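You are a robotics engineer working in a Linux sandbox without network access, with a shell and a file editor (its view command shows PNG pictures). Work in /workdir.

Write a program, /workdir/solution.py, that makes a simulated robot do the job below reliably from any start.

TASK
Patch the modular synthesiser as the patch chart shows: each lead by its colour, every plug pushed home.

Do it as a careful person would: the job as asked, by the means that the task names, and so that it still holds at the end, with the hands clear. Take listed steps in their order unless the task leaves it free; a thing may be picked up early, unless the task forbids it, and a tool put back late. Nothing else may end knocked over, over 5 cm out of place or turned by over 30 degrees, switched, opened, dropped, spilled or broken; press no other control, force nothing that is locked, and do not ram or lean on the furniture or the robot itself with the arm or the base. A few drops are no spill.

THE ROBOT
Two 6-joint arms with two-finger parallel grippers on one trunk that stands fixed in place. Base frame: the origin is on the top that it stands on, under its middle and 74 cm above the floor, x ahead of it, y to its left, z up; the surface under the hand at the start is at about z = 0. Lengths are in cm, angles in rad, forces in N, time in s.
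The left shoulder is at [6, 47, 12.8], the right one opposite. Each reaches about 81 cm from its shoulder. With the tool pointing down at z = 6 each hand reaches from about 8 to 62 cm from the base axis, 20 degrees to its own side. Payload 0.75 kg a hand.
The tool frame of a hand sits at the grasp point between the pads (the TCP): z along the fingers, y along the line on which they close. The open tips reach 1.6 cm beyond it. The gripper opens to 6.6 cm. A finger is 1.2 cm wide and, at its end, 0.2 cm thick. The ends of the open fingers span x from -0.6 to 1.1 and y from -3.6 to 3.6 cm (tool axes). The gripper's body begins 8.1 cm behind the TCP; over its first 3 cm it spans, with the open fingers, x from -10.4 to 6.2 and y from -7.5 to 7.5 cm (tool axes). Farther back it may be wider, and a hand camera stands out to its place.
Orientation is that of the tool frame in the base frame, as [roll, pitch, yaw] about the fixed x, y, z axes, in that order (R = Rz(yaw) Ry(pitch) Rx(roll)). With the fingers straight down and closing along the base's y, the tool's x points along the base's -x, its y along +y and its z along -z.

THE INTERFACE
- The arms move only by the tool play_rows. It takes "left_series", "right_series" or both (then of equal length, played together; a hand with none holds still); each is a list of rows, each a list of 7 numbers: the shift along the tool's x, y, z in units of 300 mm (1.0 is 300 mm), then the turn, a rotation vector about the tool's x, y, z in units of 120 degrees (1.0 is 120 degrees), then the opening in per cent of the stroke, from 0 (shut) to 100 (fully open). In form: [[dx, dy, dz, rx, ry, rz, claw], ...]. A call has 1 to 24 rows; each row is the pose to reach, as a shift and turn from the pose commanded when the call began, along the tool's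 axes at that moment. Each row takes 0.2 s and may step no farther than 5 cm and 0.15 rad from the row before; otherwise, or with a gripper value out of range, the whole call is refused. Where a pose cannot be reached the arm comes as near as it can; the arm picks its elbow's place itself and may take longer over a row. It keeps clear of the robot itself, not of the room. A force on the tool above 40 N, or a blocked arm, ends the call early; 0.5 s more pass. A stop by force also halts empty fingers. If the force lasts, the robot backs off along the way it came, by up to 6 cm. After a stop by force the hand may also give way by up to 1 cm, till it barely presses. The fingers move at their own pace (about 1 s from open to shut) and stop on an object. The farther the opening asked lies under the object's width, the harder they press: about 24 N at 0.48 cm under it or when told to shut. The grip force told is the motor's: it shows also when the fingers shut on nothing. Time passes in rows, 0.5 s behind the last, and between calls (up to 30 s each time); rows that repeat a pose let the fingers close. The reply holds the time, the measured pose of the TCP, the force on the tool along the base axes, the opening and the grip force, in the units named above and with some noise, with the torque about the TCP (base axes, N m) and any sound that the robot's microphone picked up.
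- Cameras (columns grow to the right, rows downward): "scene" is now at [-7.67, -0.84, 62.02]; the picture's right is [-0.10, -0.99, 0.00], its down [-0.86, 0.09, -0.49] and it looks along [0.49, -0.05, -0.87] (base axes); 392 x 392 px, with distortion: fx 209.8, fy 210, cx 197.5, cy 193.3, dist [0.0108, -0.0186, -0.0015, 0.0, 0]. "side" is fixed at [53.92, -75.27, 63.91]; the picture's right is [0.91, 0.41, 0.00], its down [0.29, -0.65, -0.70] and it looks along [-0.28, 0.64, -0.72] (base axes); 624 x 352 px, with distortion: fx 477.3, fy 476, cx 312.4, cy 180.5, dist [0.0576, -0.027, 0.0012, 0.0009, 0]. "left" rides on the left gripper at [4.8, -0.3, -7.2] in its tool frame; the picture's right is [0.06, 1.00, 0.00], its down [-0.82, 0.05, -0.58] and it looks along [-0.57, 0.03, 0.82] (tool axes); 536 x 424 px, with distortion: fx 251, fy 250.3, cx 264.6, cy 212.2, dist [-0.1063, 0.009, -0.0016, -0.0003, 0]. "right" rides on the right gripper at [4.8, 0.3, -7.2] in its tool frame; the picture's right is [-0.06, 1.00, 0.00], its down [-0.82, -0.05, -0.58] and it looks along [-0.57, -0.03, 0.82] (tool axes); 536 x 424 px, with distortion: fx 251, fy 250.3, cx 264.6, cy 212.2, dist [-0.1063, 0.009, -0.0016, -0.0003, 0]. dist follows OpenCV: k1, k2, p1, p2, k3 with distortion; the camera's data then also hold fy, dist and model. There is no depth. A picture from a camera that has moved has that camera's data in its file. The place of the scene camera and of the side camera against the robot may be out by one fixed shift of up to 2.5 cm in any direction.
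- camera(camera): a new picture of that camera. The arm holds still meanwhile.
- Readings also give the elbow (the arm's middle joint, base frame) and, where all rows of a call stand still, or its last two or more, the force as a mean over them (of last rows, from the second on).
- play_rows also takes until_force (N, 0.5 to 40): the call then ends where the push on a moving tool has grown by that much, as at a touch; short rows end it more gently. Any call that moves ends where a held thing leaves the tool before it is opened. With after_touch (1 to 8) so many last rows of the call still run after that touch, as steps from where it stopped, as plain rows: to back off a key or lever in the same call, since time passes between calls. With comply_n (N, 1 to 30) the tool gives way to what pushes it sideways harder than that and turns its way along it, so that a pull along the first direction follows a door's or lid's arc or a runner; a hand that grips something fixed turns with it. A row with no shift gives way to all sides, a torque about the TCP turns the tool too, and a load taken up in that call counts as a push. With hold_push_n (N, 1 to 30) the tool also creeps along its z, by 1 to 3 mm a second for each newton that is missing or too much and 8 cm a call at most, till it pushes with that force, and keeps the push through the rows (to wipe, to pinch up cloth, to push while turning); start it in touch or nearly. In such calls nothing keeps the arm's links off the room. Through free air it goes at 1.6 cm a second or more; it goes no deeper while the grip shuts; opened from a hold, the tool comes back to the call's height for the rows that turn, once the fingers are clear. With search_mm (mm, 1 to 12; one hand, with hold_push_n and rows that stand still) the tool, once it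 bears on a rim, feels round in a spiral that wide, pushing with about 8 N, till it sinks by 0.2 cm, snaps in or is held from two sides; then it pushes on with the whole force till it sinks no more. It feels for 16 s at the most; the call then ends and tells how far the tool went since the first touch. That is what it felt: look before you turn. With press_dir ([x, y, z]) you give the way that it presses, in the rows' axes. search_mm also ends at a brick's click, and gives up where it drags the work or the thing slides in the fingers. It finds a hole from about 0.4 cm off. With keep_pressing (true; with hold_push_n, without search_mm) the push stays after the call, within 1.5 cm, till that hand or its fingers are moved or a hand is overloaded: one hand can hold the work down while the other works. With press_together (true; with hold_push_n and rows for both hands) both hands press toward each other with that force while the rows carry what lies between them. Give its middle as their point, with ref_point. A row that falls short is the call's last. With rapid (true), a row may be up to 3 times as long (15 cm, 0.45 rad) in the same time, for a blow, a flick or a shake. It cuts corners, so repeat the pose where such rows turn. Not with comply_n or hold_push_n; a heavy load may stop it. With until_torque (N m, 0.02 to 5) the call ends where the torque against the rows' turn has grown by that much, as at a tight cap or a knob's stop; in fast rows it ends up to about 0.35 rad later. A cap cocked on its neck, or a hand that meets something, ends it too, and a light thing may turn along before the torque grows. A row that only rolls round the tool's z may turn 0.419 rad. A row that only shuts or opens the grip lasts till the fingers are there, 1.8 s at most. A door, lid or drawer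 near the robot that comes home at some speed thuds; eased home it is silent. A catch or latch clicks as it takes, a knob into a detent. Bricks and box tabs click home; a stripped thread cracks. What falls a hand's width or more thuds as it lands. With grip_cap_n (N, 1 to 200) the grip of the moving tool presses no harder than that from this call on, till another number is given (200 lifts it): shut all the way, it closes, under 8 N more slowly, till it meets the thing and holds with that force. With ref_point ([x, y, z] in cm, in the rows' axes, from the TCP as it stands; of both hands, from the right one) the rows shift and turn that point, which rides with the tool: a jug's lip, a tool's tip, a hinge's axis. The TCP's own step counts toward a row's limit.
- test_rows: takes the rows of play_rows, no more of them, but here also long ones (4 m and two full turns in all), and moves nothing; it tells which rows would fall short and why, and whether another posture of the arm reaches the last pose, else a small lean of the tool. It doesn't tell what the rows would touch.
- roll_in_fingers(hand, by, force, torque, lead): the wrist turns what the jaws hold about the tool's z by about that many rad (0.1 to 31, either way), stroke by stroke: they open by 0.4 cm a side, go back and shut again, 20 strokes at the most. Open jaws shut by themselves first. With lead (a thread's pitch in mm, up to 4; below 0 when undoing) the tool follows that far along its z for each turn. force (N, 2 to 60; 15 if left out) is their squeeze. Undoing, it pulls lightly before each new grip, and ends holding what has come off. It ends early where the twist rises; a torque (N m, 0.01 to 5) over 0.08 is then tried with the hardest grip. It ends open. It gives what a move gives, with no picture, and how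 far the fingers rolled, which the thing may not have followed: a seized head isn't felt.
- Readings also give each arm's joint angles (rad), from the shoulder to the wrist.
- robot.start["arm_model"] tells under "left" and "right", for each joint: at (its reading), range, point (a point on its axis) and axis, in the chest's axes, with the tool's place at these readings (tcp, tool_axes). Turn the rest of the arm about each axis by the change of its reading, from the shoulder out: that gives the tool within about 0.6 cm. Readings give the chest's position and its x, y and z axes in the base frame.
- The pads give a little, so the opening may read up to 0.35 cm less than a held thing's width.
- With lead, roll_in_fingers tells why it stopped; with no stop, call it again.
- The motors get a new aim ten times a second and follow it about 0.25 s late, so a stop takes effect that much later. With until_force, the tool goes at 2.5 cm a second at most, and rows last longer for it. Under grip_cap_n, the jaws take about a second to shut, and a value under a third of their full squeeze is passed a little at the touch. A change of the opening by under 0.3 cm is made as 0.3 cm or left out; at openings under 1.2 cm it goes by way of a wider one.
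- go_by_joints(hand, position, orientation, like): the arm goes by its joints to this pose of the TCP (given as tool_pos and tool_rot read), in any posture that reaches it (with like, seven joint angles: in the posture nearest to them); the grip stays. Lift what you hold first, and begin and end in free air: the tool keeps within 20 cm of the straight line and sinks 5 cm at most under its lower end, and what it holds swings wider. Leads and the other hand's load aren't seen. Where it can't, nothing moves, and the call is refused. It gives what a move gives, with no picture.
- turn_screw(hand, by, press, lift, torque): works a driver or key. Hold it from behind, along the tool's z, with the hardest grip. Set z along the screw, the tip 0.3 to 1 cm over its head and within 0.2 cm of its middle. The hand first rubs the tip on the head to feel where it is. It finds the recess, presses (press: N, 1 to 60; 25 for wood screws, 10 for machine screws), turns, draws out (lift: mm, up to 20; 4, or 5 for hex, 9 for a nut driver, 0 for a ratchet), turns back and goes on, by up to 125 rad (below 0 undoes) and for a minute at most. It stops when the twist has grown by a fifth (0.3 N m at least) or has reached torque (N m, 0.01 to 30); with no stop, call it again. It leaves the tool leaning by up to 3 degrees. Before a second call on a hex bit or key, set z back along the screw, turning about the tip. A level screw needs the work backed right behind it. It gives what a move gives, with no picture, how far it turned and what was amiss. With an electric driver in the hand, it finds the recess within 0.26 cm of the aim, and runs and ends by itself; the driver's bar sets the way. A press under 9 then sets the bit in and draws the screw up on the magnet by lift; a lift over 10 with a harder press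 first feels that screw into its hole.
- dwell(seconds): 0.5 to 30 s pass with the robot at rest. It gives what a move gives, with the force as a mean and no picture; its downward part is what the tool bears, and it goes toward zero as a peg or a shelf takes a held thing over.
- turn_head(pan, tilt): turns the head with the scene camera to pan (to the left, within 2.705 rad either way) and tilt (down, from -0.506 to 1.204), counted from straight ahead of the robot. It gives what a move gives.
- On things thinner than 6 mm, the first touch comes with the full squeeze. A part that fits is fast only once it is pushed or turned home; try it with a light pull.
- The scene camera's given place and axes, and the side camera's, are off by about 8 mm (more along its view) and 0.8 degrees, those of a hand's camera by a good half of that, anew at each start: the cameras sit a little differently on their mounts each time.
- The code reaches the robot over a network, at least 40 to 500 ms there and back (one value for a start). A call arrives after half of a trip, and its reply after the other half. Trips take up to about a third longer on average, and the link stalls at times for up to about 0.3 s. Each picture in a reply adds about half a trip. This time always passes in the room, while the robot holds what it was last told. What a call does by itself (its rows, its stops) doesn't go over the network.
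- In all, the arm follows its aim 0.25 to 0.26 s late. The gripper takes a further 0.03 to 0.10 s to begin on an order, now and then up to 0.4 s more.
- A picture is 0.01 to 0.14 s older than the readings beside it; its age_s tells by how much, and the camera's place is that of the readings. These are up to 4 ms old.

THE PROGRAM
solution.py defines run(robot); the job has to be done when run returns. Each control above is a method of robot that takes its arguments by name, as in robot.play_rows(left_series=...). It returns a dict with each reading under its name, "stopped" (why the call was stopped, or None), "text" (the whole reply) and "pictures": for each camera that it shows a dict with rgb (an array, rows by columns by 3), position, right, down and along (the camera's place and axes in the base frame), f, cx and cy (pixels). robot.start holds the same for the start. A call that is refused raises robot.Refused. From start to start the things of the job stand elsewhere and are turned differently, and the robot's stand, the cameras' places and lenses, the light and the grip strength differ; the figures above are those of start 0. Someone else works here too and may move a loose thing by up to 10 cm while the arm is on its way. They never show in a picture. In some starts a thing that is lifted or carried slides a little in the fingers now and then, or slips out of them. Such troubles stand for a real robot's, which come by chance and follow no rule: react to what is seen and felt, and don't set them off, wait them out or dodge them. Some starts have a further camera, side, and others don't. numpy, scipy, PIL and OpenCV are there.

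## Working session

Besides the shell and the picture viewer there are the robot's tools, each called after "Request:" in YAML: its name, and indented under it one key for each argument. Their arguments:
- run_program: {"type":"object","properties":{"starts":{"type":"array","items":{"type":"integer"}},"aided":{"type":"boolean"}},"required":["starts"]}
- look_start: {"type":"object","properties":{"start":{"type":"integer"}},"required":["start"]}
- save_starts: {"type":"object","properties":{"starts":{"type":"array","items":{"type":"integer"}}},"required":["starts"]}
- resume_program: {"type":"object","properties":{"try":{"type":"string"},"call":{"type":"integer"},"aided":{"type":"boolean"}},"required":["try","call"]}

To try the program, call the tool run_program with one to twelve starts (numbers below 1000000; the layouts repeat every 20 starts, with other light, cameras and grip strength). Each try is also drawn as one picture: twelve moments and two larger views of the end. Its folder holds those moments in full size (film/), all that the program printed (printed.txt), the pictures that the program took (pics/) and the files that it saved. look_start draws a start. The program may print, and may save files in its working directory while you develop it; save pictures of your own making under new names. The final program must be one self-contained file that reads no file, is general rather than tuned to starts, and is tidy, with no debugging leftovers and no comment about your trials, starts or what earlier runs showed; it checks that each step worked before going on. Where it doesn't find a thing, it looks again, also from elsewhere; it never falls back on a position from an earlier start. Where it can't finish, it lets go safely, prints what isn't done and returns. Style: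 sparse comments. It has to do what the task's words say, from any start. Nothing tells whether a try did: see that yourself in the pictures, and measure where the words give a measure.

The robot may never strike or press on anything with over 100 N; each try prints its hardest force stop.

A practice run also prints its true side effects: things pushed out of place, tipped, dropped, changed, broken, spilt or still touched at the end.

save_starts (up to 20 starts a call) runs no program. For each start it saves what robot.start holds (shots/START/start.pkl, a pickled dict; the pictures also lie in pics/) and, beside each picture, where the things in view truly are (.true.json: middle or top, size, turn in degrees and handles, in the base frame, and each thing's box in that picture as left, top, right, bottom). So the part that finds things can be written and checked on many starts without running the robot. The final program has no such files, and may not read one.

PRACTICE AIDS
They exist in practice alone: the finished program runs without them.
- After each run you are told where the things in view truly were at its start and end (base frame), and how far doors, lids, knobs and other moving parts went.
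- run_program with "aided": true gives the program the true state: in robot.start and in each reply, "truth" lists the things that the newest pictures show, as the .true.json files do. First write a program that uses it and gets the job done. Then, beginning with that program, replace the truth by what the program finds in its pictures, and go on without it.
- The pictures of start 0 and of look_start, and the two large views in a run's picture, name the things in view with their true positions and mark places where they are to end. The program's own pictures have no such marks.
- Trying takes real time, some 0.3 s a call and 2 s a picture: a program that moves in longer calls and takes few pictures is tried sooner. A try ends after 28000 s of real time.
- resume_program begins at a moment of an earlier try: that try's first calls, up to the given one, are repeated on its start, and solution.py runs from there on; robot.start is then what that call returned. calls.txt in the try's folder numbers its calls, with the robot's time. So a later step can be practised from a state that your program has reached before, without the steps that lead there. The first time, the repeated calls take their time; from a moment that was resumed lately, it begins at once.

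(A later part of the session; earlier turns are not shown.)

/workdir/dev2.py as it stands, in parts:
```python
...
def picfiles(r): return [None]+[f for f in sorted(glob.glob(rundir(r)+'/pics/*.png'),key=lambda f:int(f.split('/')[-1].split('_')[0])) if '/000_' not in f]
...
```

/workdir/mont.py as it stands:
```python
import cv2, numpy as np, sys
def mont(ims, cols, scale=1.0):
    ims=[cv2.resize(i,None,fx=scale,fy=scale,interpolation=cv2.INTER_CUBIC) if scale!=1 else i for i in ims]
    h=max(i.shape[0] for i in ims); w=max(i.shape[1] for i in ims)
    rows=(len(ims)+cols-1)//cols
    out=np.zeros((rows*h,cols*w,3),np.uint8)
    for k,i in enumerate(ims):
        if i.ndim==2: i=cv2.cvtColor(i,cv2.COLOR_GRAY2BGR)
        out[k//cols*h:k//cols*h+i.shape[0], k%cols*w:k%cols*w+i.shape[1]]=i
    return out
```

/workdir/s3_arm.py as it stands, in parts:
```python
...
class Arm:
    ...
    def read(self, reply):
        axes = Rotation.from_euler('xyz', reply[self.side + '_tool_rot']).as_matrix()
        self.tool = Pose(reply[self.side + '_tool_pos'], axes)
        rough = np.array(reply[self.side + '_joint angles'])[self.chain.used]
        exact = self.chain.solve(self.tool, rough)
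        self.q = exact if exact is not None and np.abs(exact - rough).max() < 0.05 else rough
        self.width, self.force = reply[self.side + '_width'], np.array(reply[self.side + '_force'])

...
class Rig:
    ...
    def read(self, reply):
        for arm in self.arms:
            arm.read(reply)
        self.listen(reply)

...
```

Request:
run_program:
  starts: [200,202,203,205,206,207,214,215,218,219]
  aided: false

```text
start 200: the program ran to its end; ended at 978 s after 629 calls; force stops 0; side effects: none; picture: runs/033_start200/film.png
truly, at the start (base frame, cm): red synth lead middle [29.1, 23.5, 0.2]; red plug middle [21.3, 22.4, 0.5], turned 112.0 degrees; red plug middle [22.6, 19.0, 0.5], turned 112.0 degrees; yellow synth lead middle [21.3, -23.7, 0.2]; yellow plug middle [13.4, -23.0, 0.5], turned 98.0 degrees; yellow plug middle [13.9, -26.6, 0.5], turned 98.0 degrees; blue synth lead middle [48.4, 27.8, 0.2]; blue plug middle [41.3, 31.3, 0.5], turned 77.0 degrees; blue plug middle [40.5, 27.8, 0.5], turned 76.0 degrees; green synth lead middle [47.9, -41.6, 0.2]; green plug middle [42.3, -36.0, 0.5], turned 58.0 degrees; green plug middle [40.4, -39.0, 0.5], turned 58.0 degrees; purple synth lead middle [49.4, 23.9, 0.4]; purple plug middle [41.4, 23.4, 0.5], turned 105.0 degrees; purple plug middle [42.5, 20.4, 0.5], turned 104.0 degrees; modular synthesiser middle [30.2, -3.7, 3.1], turned -77.0 degrees
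truly, at the end (base frame, cm): red synth lead middle [31.1, 6.9, 12.2]; red plug middle [27.3, 8.7, 6.1], turned 105.0 degrees; red plug middle [28.5, 3.7, 6.1], turned 99.0 degrees; yellow synth lead middle [25.1, 2.4, 12.1]; yellow plug middle [29.7, -1.2, 6.1], turned 166.0 degrees; yellow plug middle [23.3, 7.7, 6.1], turned 12.0 degrees; blue synth lead middle [27.4, -2.7, 13.1]; blue plug middle [30.9, -6.2, 6.1], turned -164.0 degrees; blue plug middle [24.5, 2.7, 6.1], turned 17.0 degrees; green synth lead middle [29.6, -10.7, 13.1]; green plug middle [32.1, -11.1, 6.1], turned 161.0 degrees; green plug middle [26.8, -7.1, 6.1], turned -1.0 degrees; purple synth lead middle [27.5, -6.7, 13.4]; purple plug middle [25.6, -2.2, 6.1], turned 118.0 degrees; purple plug middle [28.0, -12.1, 6.1], turned 104.0 degrees; teal block middle [37.1, -47.8, 3.8], turned -93.0 degrees
Setback: the plug is not home.
All leads are patched.

start 202: the program ran to its end; ended at 967 s after 627 calls; force stops 0; side effects: none; picture: runs/033_start202/film.png
truly, at the start (base frame, cm): red synth lead middle [21.6, 19.2, 0.2]; red plug middle [13.8, 18.0, 0.5], turned 113.0 degrees; red plug middle [15.1, 14.7, 0.5], turned 112.0 degrees; yellow synth lead middle [16.0, -14.4, 0.2]; yellow plug middle [8.7, -17.4, 0.5], turned 126.0 degrees; yellow plug middle [10.8, -20.4, 0.5], turned 126.0 degrees; blue synth lead middle [50.0, 28.0, 0.2]; blue plug middle [42.4, 30.0, 0.5], turned 89.0 degrees; blue plug middle [42.3, 26.4, 0.5], turned 89.0 degrees; green synth lead middle [45.5, -28.7, 0.2]; green plug middle [38.3, -25.8, 0.5], turned 112.0 degrees; green plug middle [39.7, -29.2, 0.5], turned 112.0 degrees; purple synth lead middle [52.3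, 22.5, 0.2]; purple plug middle [44.5, 23.0, 0.5], turned 99.0 degrees; purple plug middle [45.0, 19.5, 0.5], turned 99.0 degrees; modular synthesiser middle [33.7, -1.2, 3.1], turned -94.0 degrees
truly, at the end (base frame, cm): red synth lead middle [34.1, 9.4, 13.7]; red plug middle [34.4, 6.4, 6.1], turned 175.0 degrees; red plug middle [34.7, 11.5, 6.1], turned 22.0 degrees; yellow synth lead middle [31.8, 6.1, 13.2]; yellow plug middle [34.1, 1.4, 6.1], turned 170.0 degrees; yellow plug middle [30.5, 11.8, 6.1], turned -8.0 degrees; blue synth lead middle [31.9, 1.3, 13.3]; blue plug middle [30.2, 6.7, 6.1], turned 108.0 degrees; blue plug middle [33.8, -3.7, 6.1], turned 87.0 degrees; green synth lead middle [34.0, -6.3, 12.2]; green plug middle [29.6, -3.4, 6.1], turned 5.0 degrees; green plug middle [33.5, -8.8, 6.1], turned 116.0 degrees; purple synth lead middle [29.0, -3.3, 13.3]; purple plug middle [29.2, -8.5, 6.1], turned 176.0 degrees; purple plug middle [29.9, 1.6, 6.1], turned 23.0 degrees; teal block middle [37.1, -47.8, 3.8], turned -93.0 degrees
Setback: the plug sits badly in the fingers.
All leads are patched.

start 203: the program ran to its end; ended at 2311 s after 1626 calls; force stops 3, the hardest at 51 N; side effects: none; picture: runs/033_start203/film.png
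truly, at the start (base frame, cm): red synth lead middle [25.3, 21.8, 0.2]; red plug middle [17.6, 23.7, 0.5], turned 89.0 degrees; red plug middle [17.6, 20.1, 0.5], turned 89.0 degrees; yellow synth lead middle [20.4, -15.6, 0.2]; yellow plug middle [12.5, -15.8, 0.5], turned 104.0 degrees; yellow plug middle [13.4, -19.3, 0.5], turned 104.0 degrees; blue synth lead middle [49.5, 27.3, 0.2]; blue plug middle [41.6, 27.9, 0.5], turned 99.0 degrees; blue plug middle [42.2, 24.3, 0.5], turned 99.0 degrees; green synth lead middle [34.3, -34.1, 0.2]; green plug middle [26.4, -34.1, 0.5], turned 103.0 degrees; green plug middle [27.2, -37.6, 0.5], turned 103.0 degrees; purple synth lead middle [54.6, 18.7, 0.2]; purple plug middle [46.8, 19.7, 0.5], turned 96.0 degrees; purple plug middle [47.2, 16.1, 0.5], turned 96.0 degrees; modular synthesiser middle [31.7, -1.9, 3.1], turned -80.0 degrees
truly, at the end (base frame, cm): red synth lead middle [27.9, 9.1, 13.4]; red plug middle [28.1, 10.0, 6.1], turned 74.0 degrees; red plug middle [26.5, 5.2, 6.1], turned 65.0 degrees; yellow synth lead middle [24.2, 5.1, 13.1]; yellow plug middle [24.9, 0.4, 6.1], turned 127.0 degrees; yellow plug middle [24.1, 11.4, 6.1], turned -15.0 degrees; blue synth lead middle [32.7, -56.4, 3.4]; blue plug middle [31.3, -52.1, 0.5], turned -163.0 degrees; blue plug middle [30.4, -51.8, 1.1], turned 27.0 degrees; green synth lead middle [19.0, -7.3, 12.2]; green plug middle [19.3, -3.1, 6.1], turned 125.0 degrees; green plug middle [21.7, -9.3, 6.1], turned -162.0 degrees; purple synth lead middle [22.1, -4.0, 12.2]; purple plug middle [20.9, 1.7, 6.2], turned 70.0 degrees; purple plug middle [17.7, -7.9, 6.2], turned 68.0 degrees; teal block middle [37.1, -47.8, 3.8], turned -93.0 degrees
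Setback: the held plug is not made out.
Setback: the held plug is not made out.
Setback: no plug hangs where it can be taken.
Setback: no plug hangs where it can be taken.
Setback: no plug hangs where it can be taken.
Setback: the held plug is not made out.
Setback: no plug hangs where it can be taken.
Setback: no plug hangs where it can be taken.
Setback: no plug hangs where it can be taken.
Setback: the plug does not line up with its jack.
Setback: the plug sits badly in the fingers.
Setback: no plug hangs where it can be taken.
Setback: no plug hangs where it can be taken.
Setback: the hanging plug has got away.
Setback: the held plug is not made out.
Setback: the panel is not made out.
Setback: a move was cut short: stopped in row 5 (right hand): the force on the tool passed its limit at 50 N (the readings are from after the stop); the commanded pose is now the measured one.
Setback: the plug is not where it was.
Setback: no plug hangs where it can be taken.
Setback: no plug hangs where it can be taken.
Setback: a move was cut short: stopped in row 9 (right hand): the force on the tool passed its limit at 45 N (the readings are from after the stop); the commanded pose is now the measured one.
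Setback: the plug is not where it was.
Setback: the plug is not where it was.
Setback: no plug hangs where it can be taken.
Setback: a move was cut short: stopped in row 6 (right hand): the force on the tool passed its limit at 51 N (the readings are from after the stop); the commanded pose is now the measured one.
Setback: the plug is not where it was.
Setback: the plug is not where it was.
Setback: the plug is not where it was.
solution.py:327: RuntimeWarning: invalid value encountered in cast
  cv2.fillConvexPoly(mask, pic.project(chart @ SHEET, pic.pose).round().astype('i4'), 0)
Setback: the blue lead is not found where it can be taken.
Not done: blue.

start 205: the program ran to its end; ended at 774 s after 538 calls; force stops 0; side effects: none; picture: runs/033_start205/film.png
truly, at the start (base frame, cm): red synth lead middle [21.6, 13.9, 0.2]; red plug middle [13.8, 12.2, 0.5], turned 116.0 degrees; red plug middle [15.4, 9.0, 0.5], turned 116.0 degrees; yellow synth lead middle [24.5, -20.8, 0.2]; yellow plug middle [16.9, -19.0, 0.5], turned 89.0 degrees; yellow plug middle [16.8, -22.6, 0.5], turned 89.0 degrees; blue synth lead middle [44.3, 25.5, 0.2]; blue plug middle [38.2, 30.7, 0.5], turned 63.0 degrees; blue plug middle [36.6, 27.5, 0.5], turned 63.0 degrees; green synth lead middle [31.0, -27.5, 0.2]; green plug middle [23.4, -29.6, 0.5], turned 118.0 degrees; green plug middle [25.1, -32.8, 0.5], turned 118.0 degrees; purple synth lead middle [58.7, 20.7, 0.2]; purple plug middle [50.9, 21.7, 0.5], turned 96.0 degrees; purple plug middle [51.2, 18.1, 0.5], turned 96.0 degrees; modular synthesiser middle [36.1, -2.7, 3.1], turned -86.0 degrees
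truly, at the end (base frame, cm): red synth lead middle [39.1, 7.7, 11.5]; red plug middle [35.3, 10.0, 6.1], turned 102.0 degrees; red plug middle [35.6, 4.9, 6.1], turned 93.0 degrees; yellow synth lead middle [34.1, 4.9, 13.3]; yellow plug middle [31.1, 9.6, 6.1], turned 96.0 degrees; yellow plug middle [36.0, -0.2, 6.1], turned 86.0 degrees; blue synth lead middle [33.7, -0.6, 13.3]; blue plug middle [36.4, -5.2, 6.1], turned 173.0 degrees; blue plug middle [31.5, 4.6, 6.1], turned 22.0 degrees; green synth lead middle [36.8, -7.3, 12.9]; green plug middle [32.2, -5.6, 6.1], turned 102.0 degrees; green plug middle [36.8, -10.3, 6.1], turned 76.0 degrees; purple synth lead middle [34.2, -5.5, 12.9]; purple plug middle [31.8, -0.5, 6.1], turned 106.0 degrees; purple plug middle [32.6, -10.6, 6.1], turned 96.0 degrees; teal block middle [37.1, -47.8, 3.8], turned -93.0 degrees
All leads are patched.

start 206: the program ran to its end; ended at 4348 s after 2237 calls; force stops 0; side effects: none; picture: runs/033_start206/film.png
truly, at the start (base frame, cm): red synth lead middle [21.9, 16.8, 0.2]; red plug middle [15.2, 21.0, 0.5], turned 71.0 degrees; red plug middle [14.0, 17.6, 0.5], turned 71.0 degrees; yellow synth lead middle [31.3, -28.0, 0.2]; yellow plug middle [23.8, -25.5, 0.5], turned 85.0 degrees; yellow plug middle [23.5, -29.1, 0.5], turned 85.0 degrees; blue synth lead middle [46.9, 27.8, 0.2]; blue plug middle [39.6, 30.9, 0.5], turned 80.0 degrees; blue plug middle [39.0, 27.3, 0.5], turned 80.0 degrees; green synth lead middle [45.1, -32.4, 0.2]; green plug middle [37.2, -33.0, 0.5], turned 107.0 degrees; green plug middle [38.3, -36.4, 0.5], turned 107.0 degrees; purple synth lead middle [59.8, 15.9, 0.2]; purple plug middle [52.2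, 13.6, 0.5], turned 119.0 degrees; purple plug middle [54.0, 10.5, 0.5], turned 119.0 degrees; modular synthesiser middle [31.8, -3.2, 3.1], turned -111.0 degrees
truly, at the end (base frame, cm): red synth lead middle [9.6, 3.9, 2.3]; red plug middle [18.8, 2.6, 0.5], turned -23.0 degrees; red plug middle [2.0, 6.7, 0.5], turned -6.0 degrees; yellow synth lead middle [31.2, -29.2, 0.2]; yellow plug middle [23.7, -27.9, 0.5], turned 93.0 degrees; yellow plug middle [23.4, -29.3, 0.5], turned 80.0 degrees; blue synth lead middle [23.5, -8.2, 8.8]; blue plug middle [26.5, -13.0, 6.1], turned -175.0 degrees; blue plug middle [22.5, -2.7, 6.1], turned 33.0 degrees; green synth lead middle [22.0, -16.8, 9.1]; green plug middle [26.3, -18.0, 6.1], turned 139.0 degrees; green plug middle [22.3, -12.8, 6.1], turned 1.0 degrees; purple synth lead middle [25.1, -12.9, 12.2]; purple plug middle [22.4, -7.8, 6.1], turned 88.0 degrees; purple plug middle [22.1, -17.9, 6.1], turned 92.0 degrees; teal block middle [37.1, -47.8, 3.8], turned -93.0 degrees
Setback: the held plug is not made out.
Setback: the plug is not in its jack.
Setback: the hanging plug was missed.
Setback: no plug hangs where it can be taken.
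Setback: no plug hangs where it can be taken.
Setback: no plug hangs where it can be taken.
Setback: no plug hangs where it can be taken.
Setback: no plug hangs where it can be taken.
Setback: no plug hangs where it can be taken.
Setback: the plug was missed.
Setback: the plug was missed.
Setback: the plug was missed.
Setback: the plug is not where it was.
Setback: the plug was missed.
Setback: the plug was missed.
Setback: the plug was missed.
Setback: the plug was missed.
Setback: the plug is not where it was.
Setback: a move was cut short: stopped in row 15 (left hand): the arm was blocked (hand on the other arm); the commanded pose is now the measured one.
Setback: the plug was missed.
Setback: the left hand cannot reach [2.1 7.4 1.7].
Setback: the plug is not where it was.
Setback: the left hand cannot reach [2.1 7.4 1.7].
Setback: the left hand cannot reach [2.1 7.4 1.7].
Setback: a move was cut short: out of reach.
Setback: the left hand cannot reach [2.1 7.4 1.7].
Setback: the left hand cannot reach [2.1 7.3 1.7].
Setback: the left hand cannot reach [2.1 7.4 1.7].
Setback: the left hand cannot reach [2.1 7.4 1.7].
Setback: the plug was missed.
Setback: the plug was missed.
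Setback: the plug was missed.
Setback: the plug was missed.
Setback: the plug was missed.
Setback: the plug was missed.
Setback: the plug was missed.
Setback: the plug was missed.
Setback: a move was cut short: out of reach.
Setback: the left hand cannot reach [2.1 7.4 1.7].
Setback: the left hand cannot reach [2.1 7.4 1.7].
Setback: the left hand cannot reach [2.1 7.4 1.7].
Setback: the left hand cannot reach [2.1 7.4 1.7].
Setback: the left hand cannot reach [2.1 7.4 1.7].
Setback: the left hand cannot reach [2.1 7.4 1.7].
Setback: the left hand cannot reach [2.1 7.4 1.7].
Setback: the left hand cannot reach [2.1 7.4 1.7].
Setback: the left hand cannot reach [2.1 7.4 1.7].
Setback: the plug was missed.
Setback: the plug was missed.
Setback: the plug is not where it was.
Setback: the plug was missed.
Setback: the plug was missed.
Setback: the plug was missed.
Setback: the plug is not where it was.
Setback: the plug was missed.
Setback: the plug was missed.
Not done: red, yellow.

start 207: the program ran to its end; ended at 770 s after 559 calls; force stops 0; side effects: none; picture: runs/033_start207/film.png
truly, at the start (base frame, cm): red synth lead middle [23.1, 18.6, 0.2]; red plug middle [15.7, 21.7, 0.5], turned 81.0 degrees; red plug middle [15.2, 18.1, 0.5], turned 81.0 degrees; yellow synth lead middle [18.8, -17.2, 0.2]; yellow plug middle [13.2, -11.4, 0.5], turned 71.0 degrees; yellow plug middle [12.0, -14.8, 0.5], turned 71.0 degrees; blue synth lead middle [33.5, 32.7, 0.2]; blue plug middle [25.6, 33.8, 0.5], turned 95.0 degrees; blue plug middle [26.0, 30.2, 0.5], turned 95.0 degrees; green synth lead middle [38.8, -30.1, 0.2]; green plug middle [31.1, -31.6, 0.5], turned 114.0 degrees; green plug middle [32.6, -34.9, 0.5], turned 114.0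 degrees; purple synth lead middle [50.7, 17.6, 0.2]; purple plug middle [44.2, 22.2, 0.5], turned 68.0 degrees; purple plug middle [42.8, 18.8, 0.5], turned 68.0 degrees; modular synthesiser middle [31.7, -2.6, 3.1], turned -105.0 degrees
truly, at the end (base frame, cm): red synth lead middle [31.4, 9.2, 9.7]; red plug middle [33.8, 4.7, 6.1], turned 168.0 degrees; red plug middle [35.1, 9.6, 6.1], turned 15.0 degrees; yellow synth lead middle [34.2, 4.6, 12.1]; yellow plug middle [31.0, 10.7, 6.1], turned 52.0 degrees; yellow plug middle [32.5, -0.2, 6.1], turned 76.0 degrees; blue synth lead middle [29.7, 0.0, 13.1]; blue plug middle [31.2, -5.1, 6.1], turned 172.0 degrees; blue plug middle [29.7, 5.8, 6.1], turned 48.0 degrees; green synth lead middle [28.5, -7.3, 13.6]; green plug middle [29.9, -10.0, 6.1], turned 146.0 degrees; green plug middle [27.1, -4.0, 6.1], turned -4.0 degrees; purple synth lead middle [27.9, -4.0, 13.4]; purple plug middle [28.4, 0.9, 6.1], turned 105.0 degrees; purple plug middle [25.8, -8.9, 6.1], turned 62.0 degrees; teal block middle [37.1, -47.8, 3.8], turned -93.0 degrees
All leads are patched.

start 214: the program ran to its end; ended at 1464 s after 1056 calls; force stops 1, the hardest at 40 N; side effects: none; picture: runs/033_start214/film.png
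truly, at the start (base frame, cm): red synth lead middle [35.7, 21.9, 0.2]; red plug middle [28.8, 25.8, 0.5], turned 74.0 degrees; red plug middle [27.8, 22.3, 0.5], turned 74.0 degrees; yellow synth lead middle [27.5, -21.2, 0.2]; yellow plug middle [19.7, -20.6, 0.5], turned 99.0 degrees; yellow plug middle [20.2, -24.2, 0.5], turned 99.0 degrees; blue synth lead middle [44.1, 36.5, 0.2]; blue plug middle [36.7, 33.8, 0.5], turned 123.0 degrees; blue plug middle [38.7, 30.8, 0.5], turned 123.0 degrees; green synth lead middle [30.6, -32.3, 0.2]; green plug middle [23.3, -29.3, 0.5], turned 81.0 degrees; green plug middle [22.7, -32.8, 0.5], turned 81.0 degrees; purple synth lead middle [54.7, 21.4, 0.2]; purple plug middle [48.5, 26.4, 0.5], turned 64.0 degrees; purple plug middle [47.0, 23.1, 0.5], turned 64.0 degrees; modular synthesiser middle [37.7, 1.1, 3.1], turned -90.0 degrees
truly, at the end (base frame, cm): red synth lead middle [37.2, 11.4, 13.7]; red plug middle [37.7, 8.4, 6.1], turned -177.0 degrees; red plug middle [37.6, 13.5, 6.1], turned 17.0 degrees; yellow synth lead middle [34.9, 6.2, 7.9]; yellow plug middle [37.8, 3.3, 6.1], turned 144.0 degrees; yellow plug middle [33.4, 13.4, 6.1], turned 5.0 degrees; blue synth lead middle [36.5, 3.5, 13.3]; blue plug middle [33.5, 8.3, 6.1], turned 112.0 degrees; blue plug middle [37.9, -1.8, 6.1], turned 89.0 degrees; green synth lead middle [35.6, -5.4, 10.9]; green plug middle [38.0, -6.9, 6.1], turned 126.0 degrees; green plug middle [33.7, -1.8, 6.1], turned -13.0 degrees; purple synth lead middle [36.5, -3.2, 11.6]; purple plug middle [33.6, 3.2, 6.1], turned 80.0 degrees; purple plug middle [33.7, -6.9, 6.1], turned 46.0 degrees; teal block middle [37.1, -42.8, 3.8], turned -93.0 degrees
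Setback: the plug is not home.
Setback: the plug is not home.
Setback: the plug is not home.
Setback: the plug is not home.
Setback: the plug is not home.
Setback: the plug is not home.
Setback: the plug is not home.
Setback: the plug is not home.
All leads are patched.

start 215: the program ran to its end; ended at 1121 s after 595 calls; force stops 0; side effects: none; picture: runs/033_start215/film.png
truly, at the start (base frame, cm): red synth lead middle [25.0, 9.7, 0.2]; red plug middle [18.4, 14.1, 0.5], turned 70.0 degrees; red plug middle [17.2, 10.7, 0.5], turned 70.0 degrees; yellow synth lead middle [21.4, -21.4, 0.2]; yellow plug middle [15.1, -16.5, 0.5], turned 65.0 degrees; yellow plug middle [13.6, -19.8, 0.5], turned 65.0 degrees; blue synth lead middle [36.9, 26.2, 0.2]; blue plug middle [29.4, 28.7, 0.5], turned 85.0 degrees; blue plug middle [29.1, 25.1, 0.5], turned 85.0 degrees; green synth lead middle [34.3, -36.0, 0.2]; green plug middle [28.3, -30.8, 0.5], turned 62.0 degrees; green plug middle [26.7, -34.0, 0.5], turned 62.0 degrees; purple synth lead middle [51.6, 22.1, 0.2]; purple plug middle [43.7, 22.5, 0.5], turned 100.0 degrees; purple plug middle [44.3, 18.9, 0.5], turned 100.0 degrees; modular synthesiser middle [35.7, -3.9, 3.1], turned -78.0 degrees
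truly, at the end (base frame, cm): red synth lead middle [30.8, 5.8, 8.6]; red plug middle [34.0, 3.4, 6.1], turned 145.0 degrees; red plug middle [32.8, 8.4, 6.1], turned 47.0 degrees; yellow synth lead middle [31.8, 3.0, 13.3]; yellow plug middle [28.7, 7.5, 6.1], turned 104.0 degrees; yellow plug middle [35.1, -1.5, 6.1], turned 78.0 degrees; blue synth lead middle [32.6, -2.8, 10.0]; blue plug middle [36.2, -6.5, 6.1], turned -177.0 degrees; blue plug middle [29.9, 2.5, 6.1], turned 69.0 degrees; green synth lead middle [33.2, -11.2, 8.5]; green plug middle [37.3, -11.4, 6.1], turned 144.0 degrees; green plug middle [32.1, -7.4, 6.1], turned 10.0 degrees; purple synth lead middle [32.0, -7.4, 13.3]; purple plug middle [33.3, -12.3, 6.1], turned -178.0 degrees; purple plug middle [31.0, -2.4, 6.1], turned 66.0 degrees; teal block middle [37.1, -47.8, 3.8], turned -93.0 degrees
All leads are patched.

start 218: the program ran to its end; ended at 813 s after 557 calls; force stops 0; side effects: none; picture: runs/033_start218/film.png
truly, at the start (base frame, cm): red synth lead middle [31.1, 27.1, 0.2]; red plug middle [23.7, 30.2, 0.5], turned 80.0 degrees; red plug middle [23.1, 26.6, 0.5], turned 80.0 degrees; yellow synth lead middle [17.6, -9.7, 0.2]; yellow plug middle [10.1, -7.3, 0.5], turned 86.0 degrees; yellow plug middle [9.8, -10.9, 0.5], turned 85.0 degrees; blue synth lead middle [45.1, 39.1, 0.2]; blue plug middle [37.2, 38.2, 0.5], turned 110.0 degrees; blue plug middle [38.4, 34.9, 0.5], turned 110.0 degrees; green synth lead middle [47.4, -24.0, 0.2]; green plug middle [40.7, -19.9, 0.5], turned 86.0 degrees; green plug middle [40.4, -23.4, 0.5], turned 86.0 degrees; purple synth lead middle [55.8, 11.5, 0.2]; purple plug middle [50.2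, 16.5, 0.5], turned 63.0 degrees; purple plug middle [48.0, 13.8, 0.5], turned 63.0 degrees; modular synthesiser middle [34.3, 2.9, 3.1], turned -88.0 degrees
truly, at the end (base frame, cm): red synth lead middle [32.4, 13.8, 13.3]; red plug middle [34.2, 10.6, 6.1], turned -167.0 degrees; red plug middle [34.0, 15.6, 6.1], turned 9.0 degrees; yellow synth lead middle [31.9, 10.4, 13.3]; yellow plug middle [29.8, 15.5, 6.1], turned 101.0 degrees; yellow plug middle [34.3, 5.5, 6.1], turned 68.0 degrees; blue synth lead middle [30.9, 4.6, 12.8]; blue plug middle [34.5, 0.4, 6.1], turned -169.0 degrees; blue plug middle [30.0, 10.4, 6.1], turned 26.0 degrees; green synth lead middle [34.8, -2.5, 12.7]; green plug middle [30.3, 0.3, 6.1], turned 66.0 degrees; green plug middle [34.7, -4.7, 6.1], turned 96.0 degrees; purple synth lead middle [29.5, 0.4, 13.1]; purple plug middle [30.5, -4.8, 6.1], turned 173.0 degrees; purple plug middle [30.2, 5.3, 6.1], turned 33.0 degrees; teal block middle [37.1, -42.8, 3.8], turned -93.0 degrees
All leads are patched.

start 219: the program ran to its end; ended at 843 s after 535 calls; force stops 0; side effects: none; picture: runs/033_start219/film.png
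truly, at the start (base frame, cm): red synth lead middle [15.8, 16.5, 0.2]; red plug middle [8.4, 13.6, 0.5], turned 124.0 degrees; red plug middle [10.4, 10.7, 0.5], turned 124.0 degrees; yellow synth lead middle [41.7, -24.4, 0.2]; yellow plug middle [33.8, -25.0, 0.5], turned 107.0 degrees; yellow plug middle [34.9, -28.4, 0.5], turned 109.0 degrees; blue synth lead middle [38.5, 23.1, 0.2]; blue plug middle [33.2, 29.0, 0.5], turned 55.0 degrees; blue plug middle [31.2, 26.0, 0.5], turned 55.0 degrees; green synth lead middle [50.4, -25.1, 2.2]; green plug middle [43.2, -23.2, 0.5], turned 99.0 degrees; green plug middle [43.5, -28.8, 0.5], turned 111.0 degrees; purple synth lead middle [52.7, 16.9, 0.2]; purple plug middle [47.3, 22.7, 0.5], turned 56.0 degrees; purple plug middle [45.3, 19.7, 0.5], turned 56.0 degrees; modular synthesiser middle [36.0, -2.7, 3.1], turned -87.0 degrees
truly, at the end (base frame, cm): red synth lead middle [38.6, 8.2, 12.3]; red plug middle [35.4, 10.0, 6.1], turned 96.0 degrees; red plug middle [35.7, 4.9, 6.1], turned 121.0 degrees; yellow synth lead middle [34.7, 5.1, 13.2]; yellow plug middle [31.2, 9.7, 6.1], turned 93.0 degrees; yellow plug middle [35.9, -0.2, 6.1], turned 73.0 degrees; blue synth lead middle [35.4, 0.2, 13.0]; blue plug middle [31.5, 4.7, 6.1], turned 100.0 degrees; blue plug middle [36.2, -5.2, 6.1], turned 86.0 degrees; green synth lead middle [35.4, -7.4, 13.4]; green plug middle [36.5, -10.3, 6.1], turned -146.0 degrees; green plug middle [32.0, -5.5, 6.1], turned -27.0 degrees; purple synth lead middle [33.9, -5.0, 13.0]; purple plug middle [31.7, -0.4, 6.1], turned 113.0 degrees; purple plug middle [32.3, -10.5, 6.1], turned 72.0 degrees; teal block middle [37.1, -47.8, 3.8], turned -93.0 degrees
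All leads are patched.
```

```bash
cd /workdir && ls runs/033_start203 runs/033_start203/pics | head -30 && head -30 runs/033_start203/calls.txt && ls runs/033_start203/pics | wc -l; cat multi.py; cat devhooks.py
```

```text
runs/033_start203:
calls.txt
film
film.png
pics
printed.txt
solution.py

runs/033_start203/pics:
000_left.json
000_left.png
000_right.json
000_right.png
000_scene.json
000_scene.png
000_side.json
000_side.png
001_left.json
001_left.png
002_right.json
002_right.png
004_scene.json
004_scene.png
005_scene.json
005_scene.png
008_right.json
008_right.png
010_scene.json
010_scene.png
012_left.json
1 0.1 s camera
2 0.3 s camera
3 3.6 s play_rows
4 3.7 s camera
5 5.6 s camera
6 10.6 s play_rows
7 10.7 s camera
8 14.6 s play_rows
9 14.6 s camera
10 19.2 s play_rows
11 19.3 s camera
12 21.8 s play_rows
13 21.9 s camera
14 23.8 s play_rows
15 23.9 s camera
16 25.9 s play_rows
17 26.9 s play_rows
18 28.4 s play_rows
19 30.4 s play_rows
20 35.0 s play_rows
21 37.6 s play_rows
22 37.7 s camera
23 38.9 s dwell
24 39.0 s camera
25 42.7 s dwell
26 42.8 s camera
27 45.4 s play_rows
28 45.5 s camera
29 46.7 s dwell
30 46.8 s camera
1074
exec(open('dev2.py').read())
# multi.py cols scale run:k run:k ...
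ims=[]; sc=float(sys.argv[2]); logs={}
for a in sys.argv[3:]:
    r,ks=a.split(':'); r=r.replace('_','_start'); F=picfiles(r)
    if r not in logs: logs[r]=runlog(r)
    for part in ks.split(','):
      q=[int(x) for x in part.split('-')]
      for k in range(q[0],q[-1]+1):
        i=cv2.imread(F[k]); i=cv2.resize((255*(i/255.)**0.75).astype('uint8'),None,fx=sc,fy=sc,interpolation=cv2.INTER_CUBIC if sc>1 else cv2.INTER_AREA)
        for e in logs[r]:
            if 'marks' in e and e['pic']==k and not os.environ.get('RAW'): dots(i,e['marks'][0],sc,e['marks'][1],.6)
        cv2.putText(i,f"{r[-2:]} p{k} {F[k].split('_')[-1][:-4]}",(4,16),0,0.55,(0,255,255),1); ims.append(i)
cv2.imwrite('v/a.png',mont(ims,int(sys.argv[1])))


import pickle, time, os, traceback
np.set_printoptions(precision=2, suppress=True, linewidth=220)
LOG = []
NOTES = open('notes.txt', 'w')
NOW = dict(t=0, calls=0, pics=0, truth=[])


def note(*a):
    print(f"[{NOW['calls']} p{NOW['pics']}]", *[round(x, 2) if isinstance(x, float) else x for x in a], file=NOTES, flush=True)


def trace_play(rig, aims, reply):
    for arm in aims:
        LOG.append(dict(call=NOW['calls'], side=arm.side, aim=arm.aim, q=arm.q, force=arm.force, width=arm.width, sag=arm.sag,
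                        mean=reply.get(arm.side + '_mean force'), moment=reply[arm.side + '_moment'], p=arm.tool.p, R=arm.tool.R))
    extra = [l for l in reply['text'].split('\n') if not l.startswith(('left_', 'right_', 'chest', 'head', 't:', 'left joints', 'right joints'))]
    if extra:
        note('TEXT', extra)


def trace_look(rig, arm, pic):
    pic.number = NOW['pics']
    LOG.append(dict(call=NOW['calls'], pic=NOW['pics'], look=arm.side, eye=(pic.pose.p, pic.pose.R), tool=(pic.tool.p, pic.tool.R), truth=NOW['truth']))


def mark(pic, px, colour=(0, 255, 0)):
    LOG.append(dict(pic=getattr(pic, 'number', 0), marks=(px.astype('f4'), colour)))


def mark_plug(pic, eye, plug):
    mark(pic, pic.project(np.r_[silhouette(plug.p, plug.R[:, 2], eye)[0], [plug @ [0, 0, PIN]]], eye), (255, 255, 0))


def true_plugs(colour):
    return [(t['centre'], t['tilt']) for t in NOW['truth'] if t['name'] == colour + ' plug']


class Counted:
    def __init__(self, robot):
        self.r, self.start, self.Refused = robot, robot.start, robot.Refused

    def __getattr__(self, name):
        def call(**kw):
            o = getattr(self.r, name)(**kw)
            NOW['calls'] += 1
            NOW['pics'] += name == 'camera'
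            NOW['t'] = o.get('t', NOW['t'])
            if o.get('truth') and name == 'camera':
                NOW['truth'] = o['truth']
            return o
        return call


def checkpoint(job, label):
    robot, job.rig.robot = job.rig.robot, None
    scene = job.scene
    with open(f"state_{NOW['calls']}.pkl", 'wb') as f:
        P = pickle.Pickler(f)
        P.dump(flatten(job, {}))
    job.rig.robot = robot
    note('CHECKPOINT', label, 't', NOW['t'])


def flatten(o, seen):
    if isinstance(o, Picture):
        return {'__pic': {**o.data, 'position': o.pose.p}}
    if type(o).__name__ in ('Pose', 'Arm', 'Chain', 'Rig', 'Job', 'Room'):
        if id(o) not in seen:
            seen[id(o)] = d = {'__cls': type(o).__name__}
            d.update({k: flatten(v, seen) for k, v in vars(o).items()})
        return seen[id(o)]
    if isinstance(o, (list, tuple)):
        return type(o)(flatten(v, seen) for v in o)
    if isinstance(o, dict):
        return {k: flatten(v, seen) for k, v in o.items()}
    return o


def inflate(o, seen):
    if isinstance(o, dict) and '__pic' in o:
        return Picture(o['__pic'])
    if isinstance(o, dict) and '__cls' in o:
        if id(o) not in seen:
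            seen[id(o)] = x = object.__new__(globals()[o['__cls']])
            x.__dict__.update({k: inflate(v, seen) for k, v in o.items() if k != '__cls'})
        return seen[id(o)]
    if isinstance(o, (list, tuple)):
        return type(o)(inflate(v, seen) for v in o)
    if isinstance(o, dict):
        return {k: inflate(v, seen) for k, v in o.items()}
    return o


real_run = globals().get('run')


def run(robot):
    robot = Counted(robot)
    t0 = time.time()
    try:
        if 'STATE' in globals():
            import base64
            NOW['calls'] = STATE[0]
            job = inflate(pickle.loads(base64.b64decode(STATE[1])), {})
            job.rig.robot = robot
            for arm in job.rig.arms: arm.foot = arm.chain.points[1] * [1, 1, 0]
            resumed(job)
        else:
            (globals().get('experiment') or real_run)(robot)
    except Exception:
        note(traceback.format_exc())
        print(traceback.format_exc().splitlines()[-1])
    finally:
        note('t', NOW['t'], 'real time', time.time() - t0, 'cpu', time.process_time())
        pickle.dump(LOG, open('log.pkl', 'wb'))
DEV_PATIENCE = 14


def count_setback():
    NOW['setbacks'] = NOW.get('setbacks', 0) + 1
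    if NOW['setbacks'] > DEV_PATIENCE:
        raise RuntimeError('too many setbacks')
```

View /workdir/runs/033_start203/film.png

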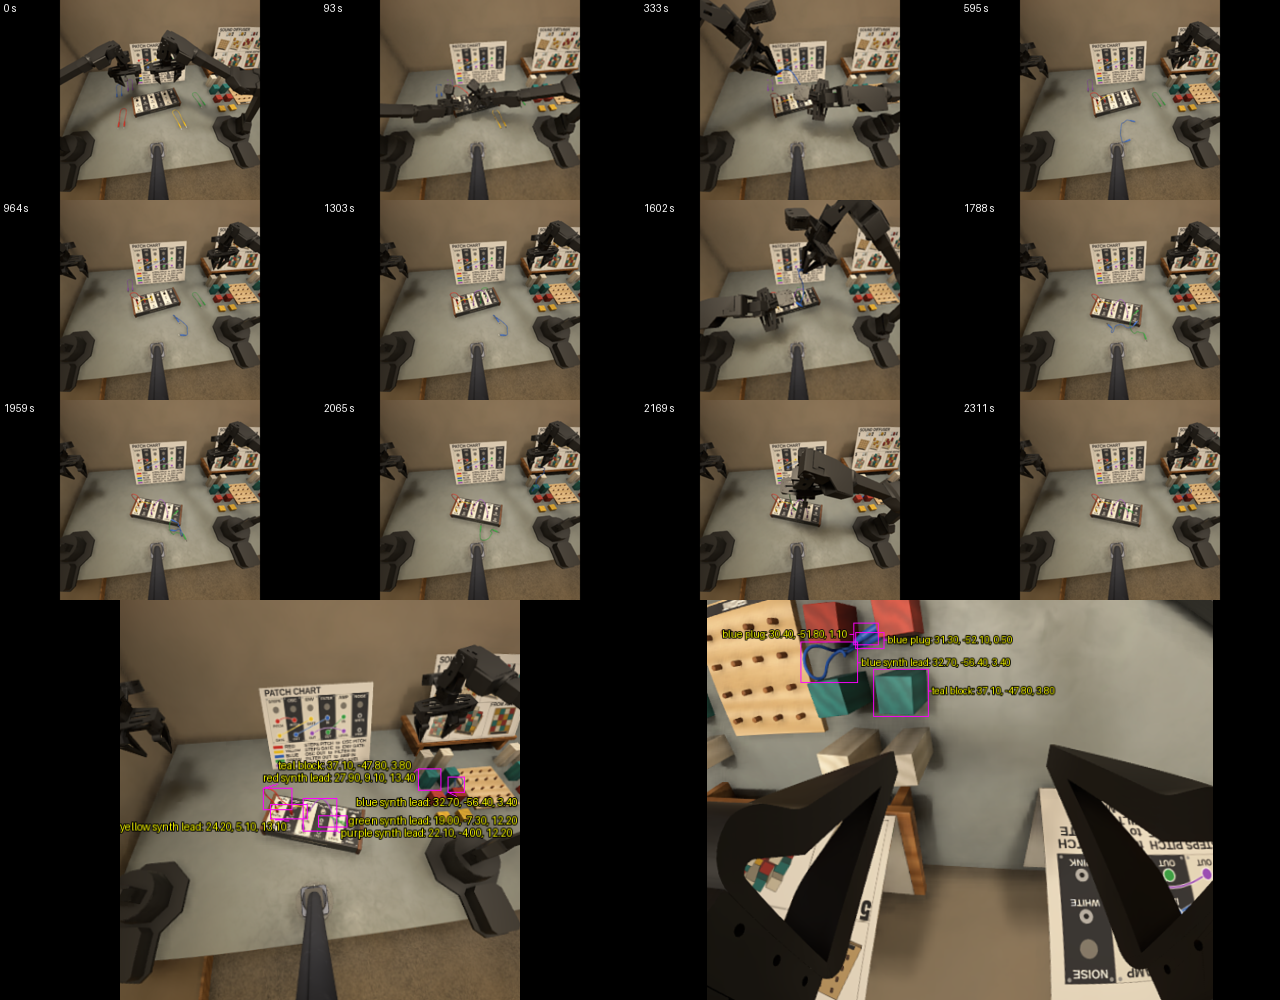

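```bash
cd /workdir && cat dev2.py; cat runs/033_start203/pics/012_left.json; ls runs/033_start203/pics/*.png | sed 's/.*\///' | tr '\n' ' ' | cut -c1-4000
```

```text
import json,pickle,glob,time,sys,os
from mont import mont
for _f in sorted(glob.glob('s[0-9]_*.py')): exec(compile(open(_f).read(),_f,'exec'))
np.set_printoptions(precision=3,suppress=True,linewidth=200)
GAINS={}
def load(path,balance=True):
    j=json.load(open(path.replace('.png','.json')))
    j={k:(np.array(v,float) if isinstance(v,list) else v) for k,v in j.items()}
    j['rgb']=cv2.imread(path)[:,:,::-1].copy()
    if not balance: return Picture(j)
    d=os.path.dirname(path); cam=path.split('_')[-1]; key=(d,cam)
    if key not in GAINS: GAINS[key]=load(sorted(glob.glob(d+'/*_'+cam))[0],False).white_balance()
    return Picture(j,GAINS[key])
def start(s): return pickle.load(open(f'shots/{s}/start.pkl','rb'))
def truth(s):
    th={}
    for f in sorted(glob.glob(f'shots/{s}/pics/*.true.json')):
        for t in json.load(open(f))['things']: th[(t['name'],tuple(t['centre']))]=t
    return list(th.values())
def toolpose(o,n): return Pose(o[n+'_tool_pos'],Rotation.from_euler('xyz',o[n+'_tool_rot']).as_matrix())
def canvas(pic,sc=1.5,gamma=.75):
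    im=cv2.resize(pic.data['rgb'][:,:,::-1],None,fx=sc,fy=sc,interpolation=cv2.INTER_CUBIC); return (255*(im/255.)**gamma).astype('uint8')
def dots(im,px,sc,c=(0,255,0),r=1):
    for x in np.reshape(px,(-1,2)): cv2.circle(im,tuple(int(v) for v in np.clip(((x+.5)*sc-.5)*8,-9e4,9e4).round()),int(r*8),c,-1,cv2.LINE_AA,3)
def rundir(r): return sorted(glob.glob('runs/*'),key=os.path.getmtime)[-1] if r=='last' else sorted(glob.glob(f'runs/{r}*'))[0]
def picfiles(r): return [None]+[f for f in sorted(glob.glob(rundir(r)+'/pics/*.png'),key=lambda f:int(f.split('/')[-1].split('_')[0])) if '/000_' not in f]
def runlog(r): return pickle.load(open(rundir(r)+'/log.pkl','rb'))
def runpic(r,k):
    pic=load(picfiles(r)[k])
    for e in runlog(r):
        if e.get('pic')==k and 'look' in e: pic.pose,pic.tool,pic.truth=Pose(*e['eye']),Pose(*e['tool']),e['truth']
    return pic
{"position": [13.02, 26.0, 24.55], "right": [0.473, 0.881, 0.011], "down": [0.8203, -0.4449, 0.3595], "along": [0.3216, -0.161, -0.933], "f": 251.0, "cx": 264.6, "cy": 212.2, "fy": 250.3, "dist": [-0.1063, 0.009, -0.0016, -0.0003, 0], "model": "radial", "age_s": 0.038}000_left.png 000_right.png 000_scene.png 000_side.png 001_left.png 002_right.png 004_scene.png 005_scene.png 008_right.png 010_scene.png 012_left.png 015_left.png 017_left.png 026_right.png 028_right.png 031_right.png 033_right.png 035_right.png 038_right.png 040_right.png 042_right.png 051_left.png 053_left.png 056_left.png 058_left.png 060_left.png 063_left.png 065_left.png 073_left.png 074_right.png 079_left.png 080_right.png 084_left.png 085_right.png 1003_left.png 1004_right.png 1021_left.png 1025_right.png 1026_left.png 1030_right.png 1031_left.png 1045_right.png 1047_left.png 1049_scene.png 1051_right.png 1053_right.png 1055_right.png 105_left.png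 1062_scene.png 1067_left.png 1069_left.png 1071_left.png 1073_left.png 1075_left.png 1077_left.png 1079_left.png 1081_left.png 1088_right.png 1090_right.png 1092_right.png 1094_right.png 1096_right.png 1098_right.png 109_right.png 1104_right.png 1105_left.png 110_left.png 1110_right.png 1111_left.png 1126_right.png 1130_left.png 1131_right.png 1134_right.png 1135_left.png 1137_right.png 1138_left.png 114_right.png 1156_left.png 1158_left.png 115_left.png 1160_left.png 1162_left.png 1165_left.png 1167_left.png 1169_left.png 1171_left.png 1173_left.png 1175_left.png 1177_left.png 1179_left.png 1181_left.png 1183_left.png 1185_left.png 1187_left.png 1189_left.png 1196_scene.png 1198_scene.png 1200_right.png 1202_right.png 1204_right.png 120_right.png 1211_left.png 1213_left.png 1215_left.png 1217_left.png 1219_left.png 121_left.png 1221_left.png 1223_left.png 1225_left.png 1227_left.png 1229_left.png 1231_left.png 1233_left.png 1235_left.png 1237_left.png 1239_left.png 1241_left.png 1243_left.png 1245_left.png 1247_left.png 1249_left.png 1251_left.png 1253_left.png 1256_left.png 1258_left.png 1260_left.png 1267_right.png 1269_right.png 1271_right.png 1273_right.png 1275_right.png 1277_right.png 1279_right.png 1281_right.png 1283_right.png 1289_right.png 1290_left.png 1294_right.png 1295_left.png 1299_right.png 1300_left.png 1314_right.png 1319_left.png 1320_right.png 1324_right.png 1325_left.png 1327_right.png 1328_left.png 1347_left.png 1349_left.png 1351_left.png 1353_left.png 1355_left.png 1357_left.png 1363_right.png 1377_scene.png 1379_scene.png 1381_right.png 1383_right.png 1387_scene.png 1389_right.png 1391_right.png 1393_right.png 1399_scene.png 1402_left.png 1404_left.png 1406_left.png 1408_left.png 1410_left.png 1412_left.png 1414_left.png 1416_left.png 1418_left.png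 1420_left.png 1422_left.png 1424_left.png 1426_left.png 1428_left.png 1430_left.png 1432_left.png 143_right.png 1441_scene.png 1443_left.png 1445_right.png 1447_left.png 1449_right.png 1451_scene.png 1453_right.png 1456_right.png 1461_scene.png 1463_right.png 1465_right.png 1467_right.png 1471_scene.png 1473_right.png 1475_right.png 1477_right.png 147_scene.png 1484_left.png 1486_left.png 1488_left.png 1490_left.png 1492_left.png 1494_left.png 1496_left.png 1498_left.png 149_right.png 1507_scene.png 1509_scene.png 1511_right.png 1514_right.png 1518_scene.png 151_right.png 1520_right.png 1523_right.png 1528_scene.png 1530_right.png 1533_right.png 1538_scene.png 1540_scene.png 1542_right.png 1544_left.png 1546_left.png 1548_left.png 154_right.png 1550_left.png 1552_right.png 1554_right.png 1556_left.png 1558_right.png 1560_right.png 1562_right.png 1564_right.png 1566_scene.png 1567_scene.png 1569_right.png 1571_right.png 1573_right.png 1580_scene.png 1583_left.png 1585_left.png 1587_left.png 1589_left.png 1591_left.png 1593_left.png 1595_left.png 1597_left.png 1599_left.png 1601_left.png 1608_right.png 1610_right.png 1612_right.png 1614_right.png 1616_right.png 1618_right.png 1620_right.png 1622_right.png 1628_right.png 1629_left.png 162_left.png 1633_right.png 1634_left.png 1638_right.png 1639_left.png 164_left.png 1656_right.png 1660_left.png 1661_right.png 1665_left.png 1666_right.png 166_left.png 1671_left.png 1672_right.png 1689_left.png 1691_left.png 169_left.png 171_left.png 173_left.png 175_left.png 1
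```

```bash
cd /workdir && cat > fv.py <<'EOF'
exec(open('dev2.py').read())
# fv.py cols scale run:k-k [filter]
ims=[]; sc=float(sys.argv[2])
r,ks=sys.argv[3].split(':'); r=r.replace('_','_start'); F=picfiles(r)
for part in ks.split(','):
    q=[int(x) for x in part.split('-')]
    for k in range(q[0],min(q[-1]+1,len(F))):
        if len(sys.argv)>4 and sys.argv[4] not in F[k]: continue
        i=cv2.imread(F[k]); 
        if i.shape[0]!=424: i=cv2.copyMakeBorder(i,0,32,0,144,0)
        i=cv2.resize((255*(i/255.)**0.75).astype('uint8'),None,fx=sc,fy=sc,interpolation=cv2.INTER_CUBIC if sc>1 else cv2.INTER_AREA)
        cv2.putText(i,f"p{k} {F[k].split('/')[-1][:-4]}",(4,14),0,0.45,(0,255,255),1); ims.append(i)
cv2.imwrite('v/a.png',mont(ims,int(sys.argv[1])))
EOF
python3 - <<'EOF'
exec(open('/workdir/dev2.py').read())
for r in ('033_start203','033_start206','033_start214'):
    F=picfiles(r); print(r,len(F),[k for k in range(1,len(F)) if 'scene' in F[k]])
EOF
python3 fv.py 6 0.45 033_203:70-105
```

```text
033_start203 534 [3, 4, 6, 39, 69, 131, 132, 201, 230, 231, 274, 316, 320, 363, 364, 422, 423, 426, 430, 447, 452, 455, 459, 471, 472, 475, 478, 481, 482, 495, 496, 500]
033_start206 901 [3, 4, 6, 66, 67, 111, 112, 129, 130, 152, 176, 198, 199, 216, 220, 242, 243, 266, 270, 287, 288, 316, 344, 348, 380, 387, 392, 399, 400, 407, 412, 419, 420, 427, 434, 441, 442, 462, 484, 506, 507, 527, 549, 570, 571, 594, 616, 625, 629, 636, 643, 650, 651, 658, 665, 672, 673, 680, 687, 694, 695, 718, 742, 759, 760, 784, 806, 831, 832, 850, 874, 896]
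033_start214 275 [3, 4, 6, 10, 57, 87, 115, 150, 210, 229]
```

View /workdir/v/a.png

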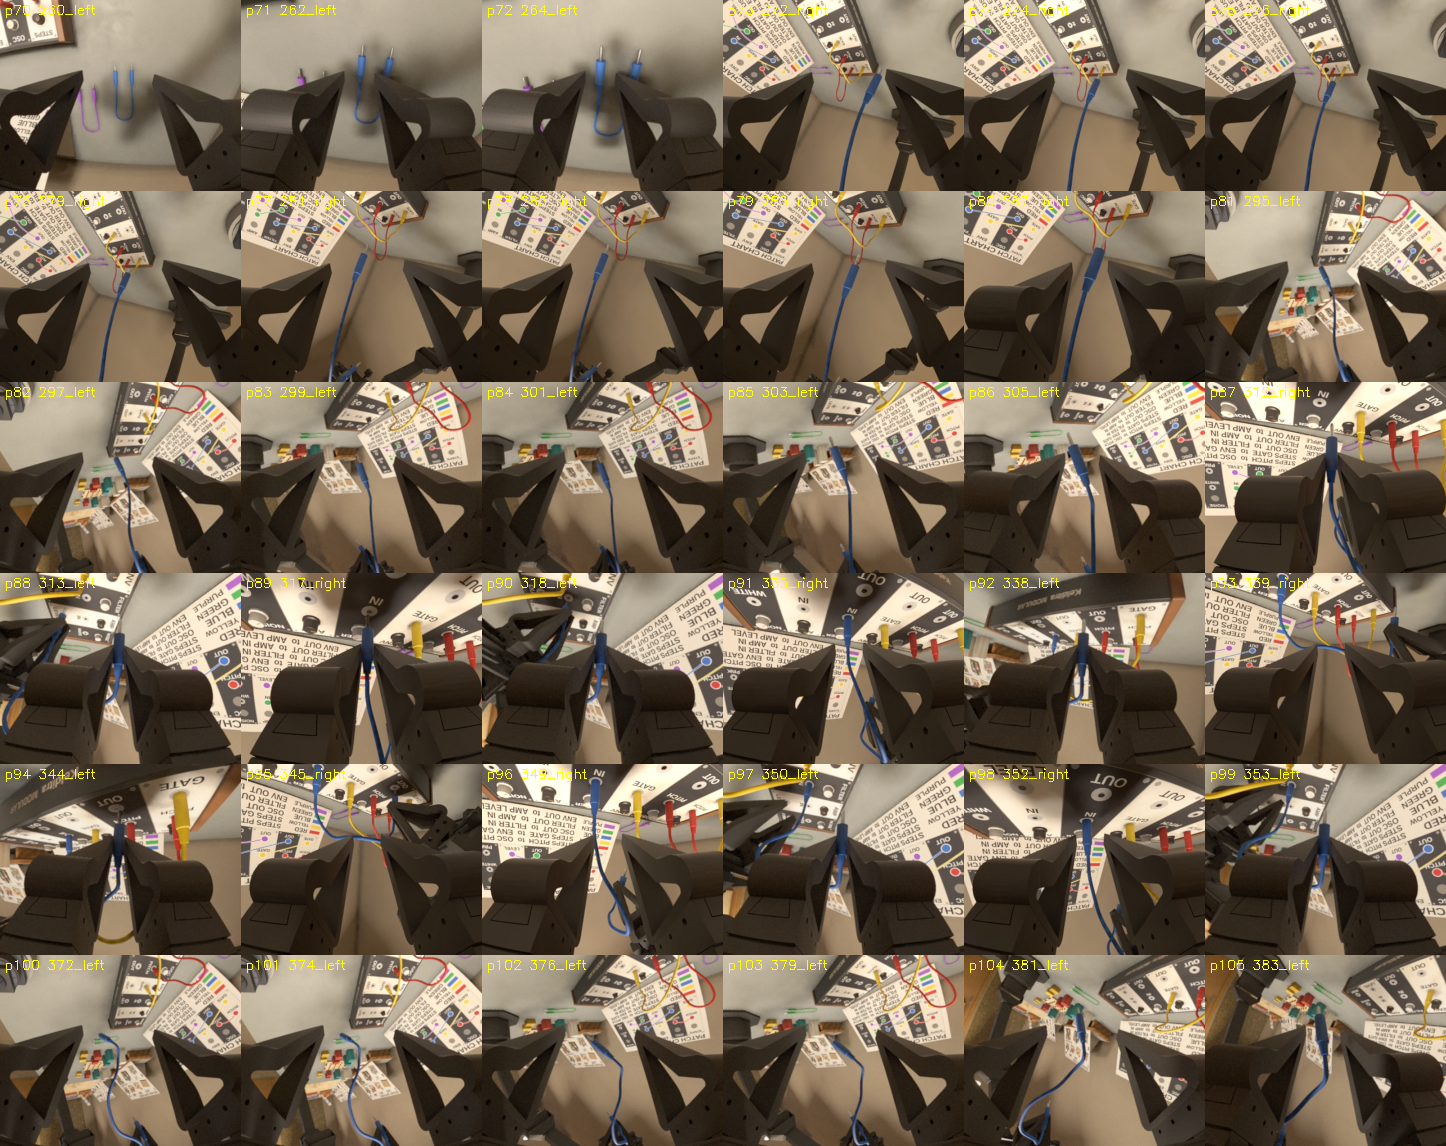

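```bash
cd /workdir && python3 fv.py 2 1.3 033_203:92-95
```

```text
(no output)
```

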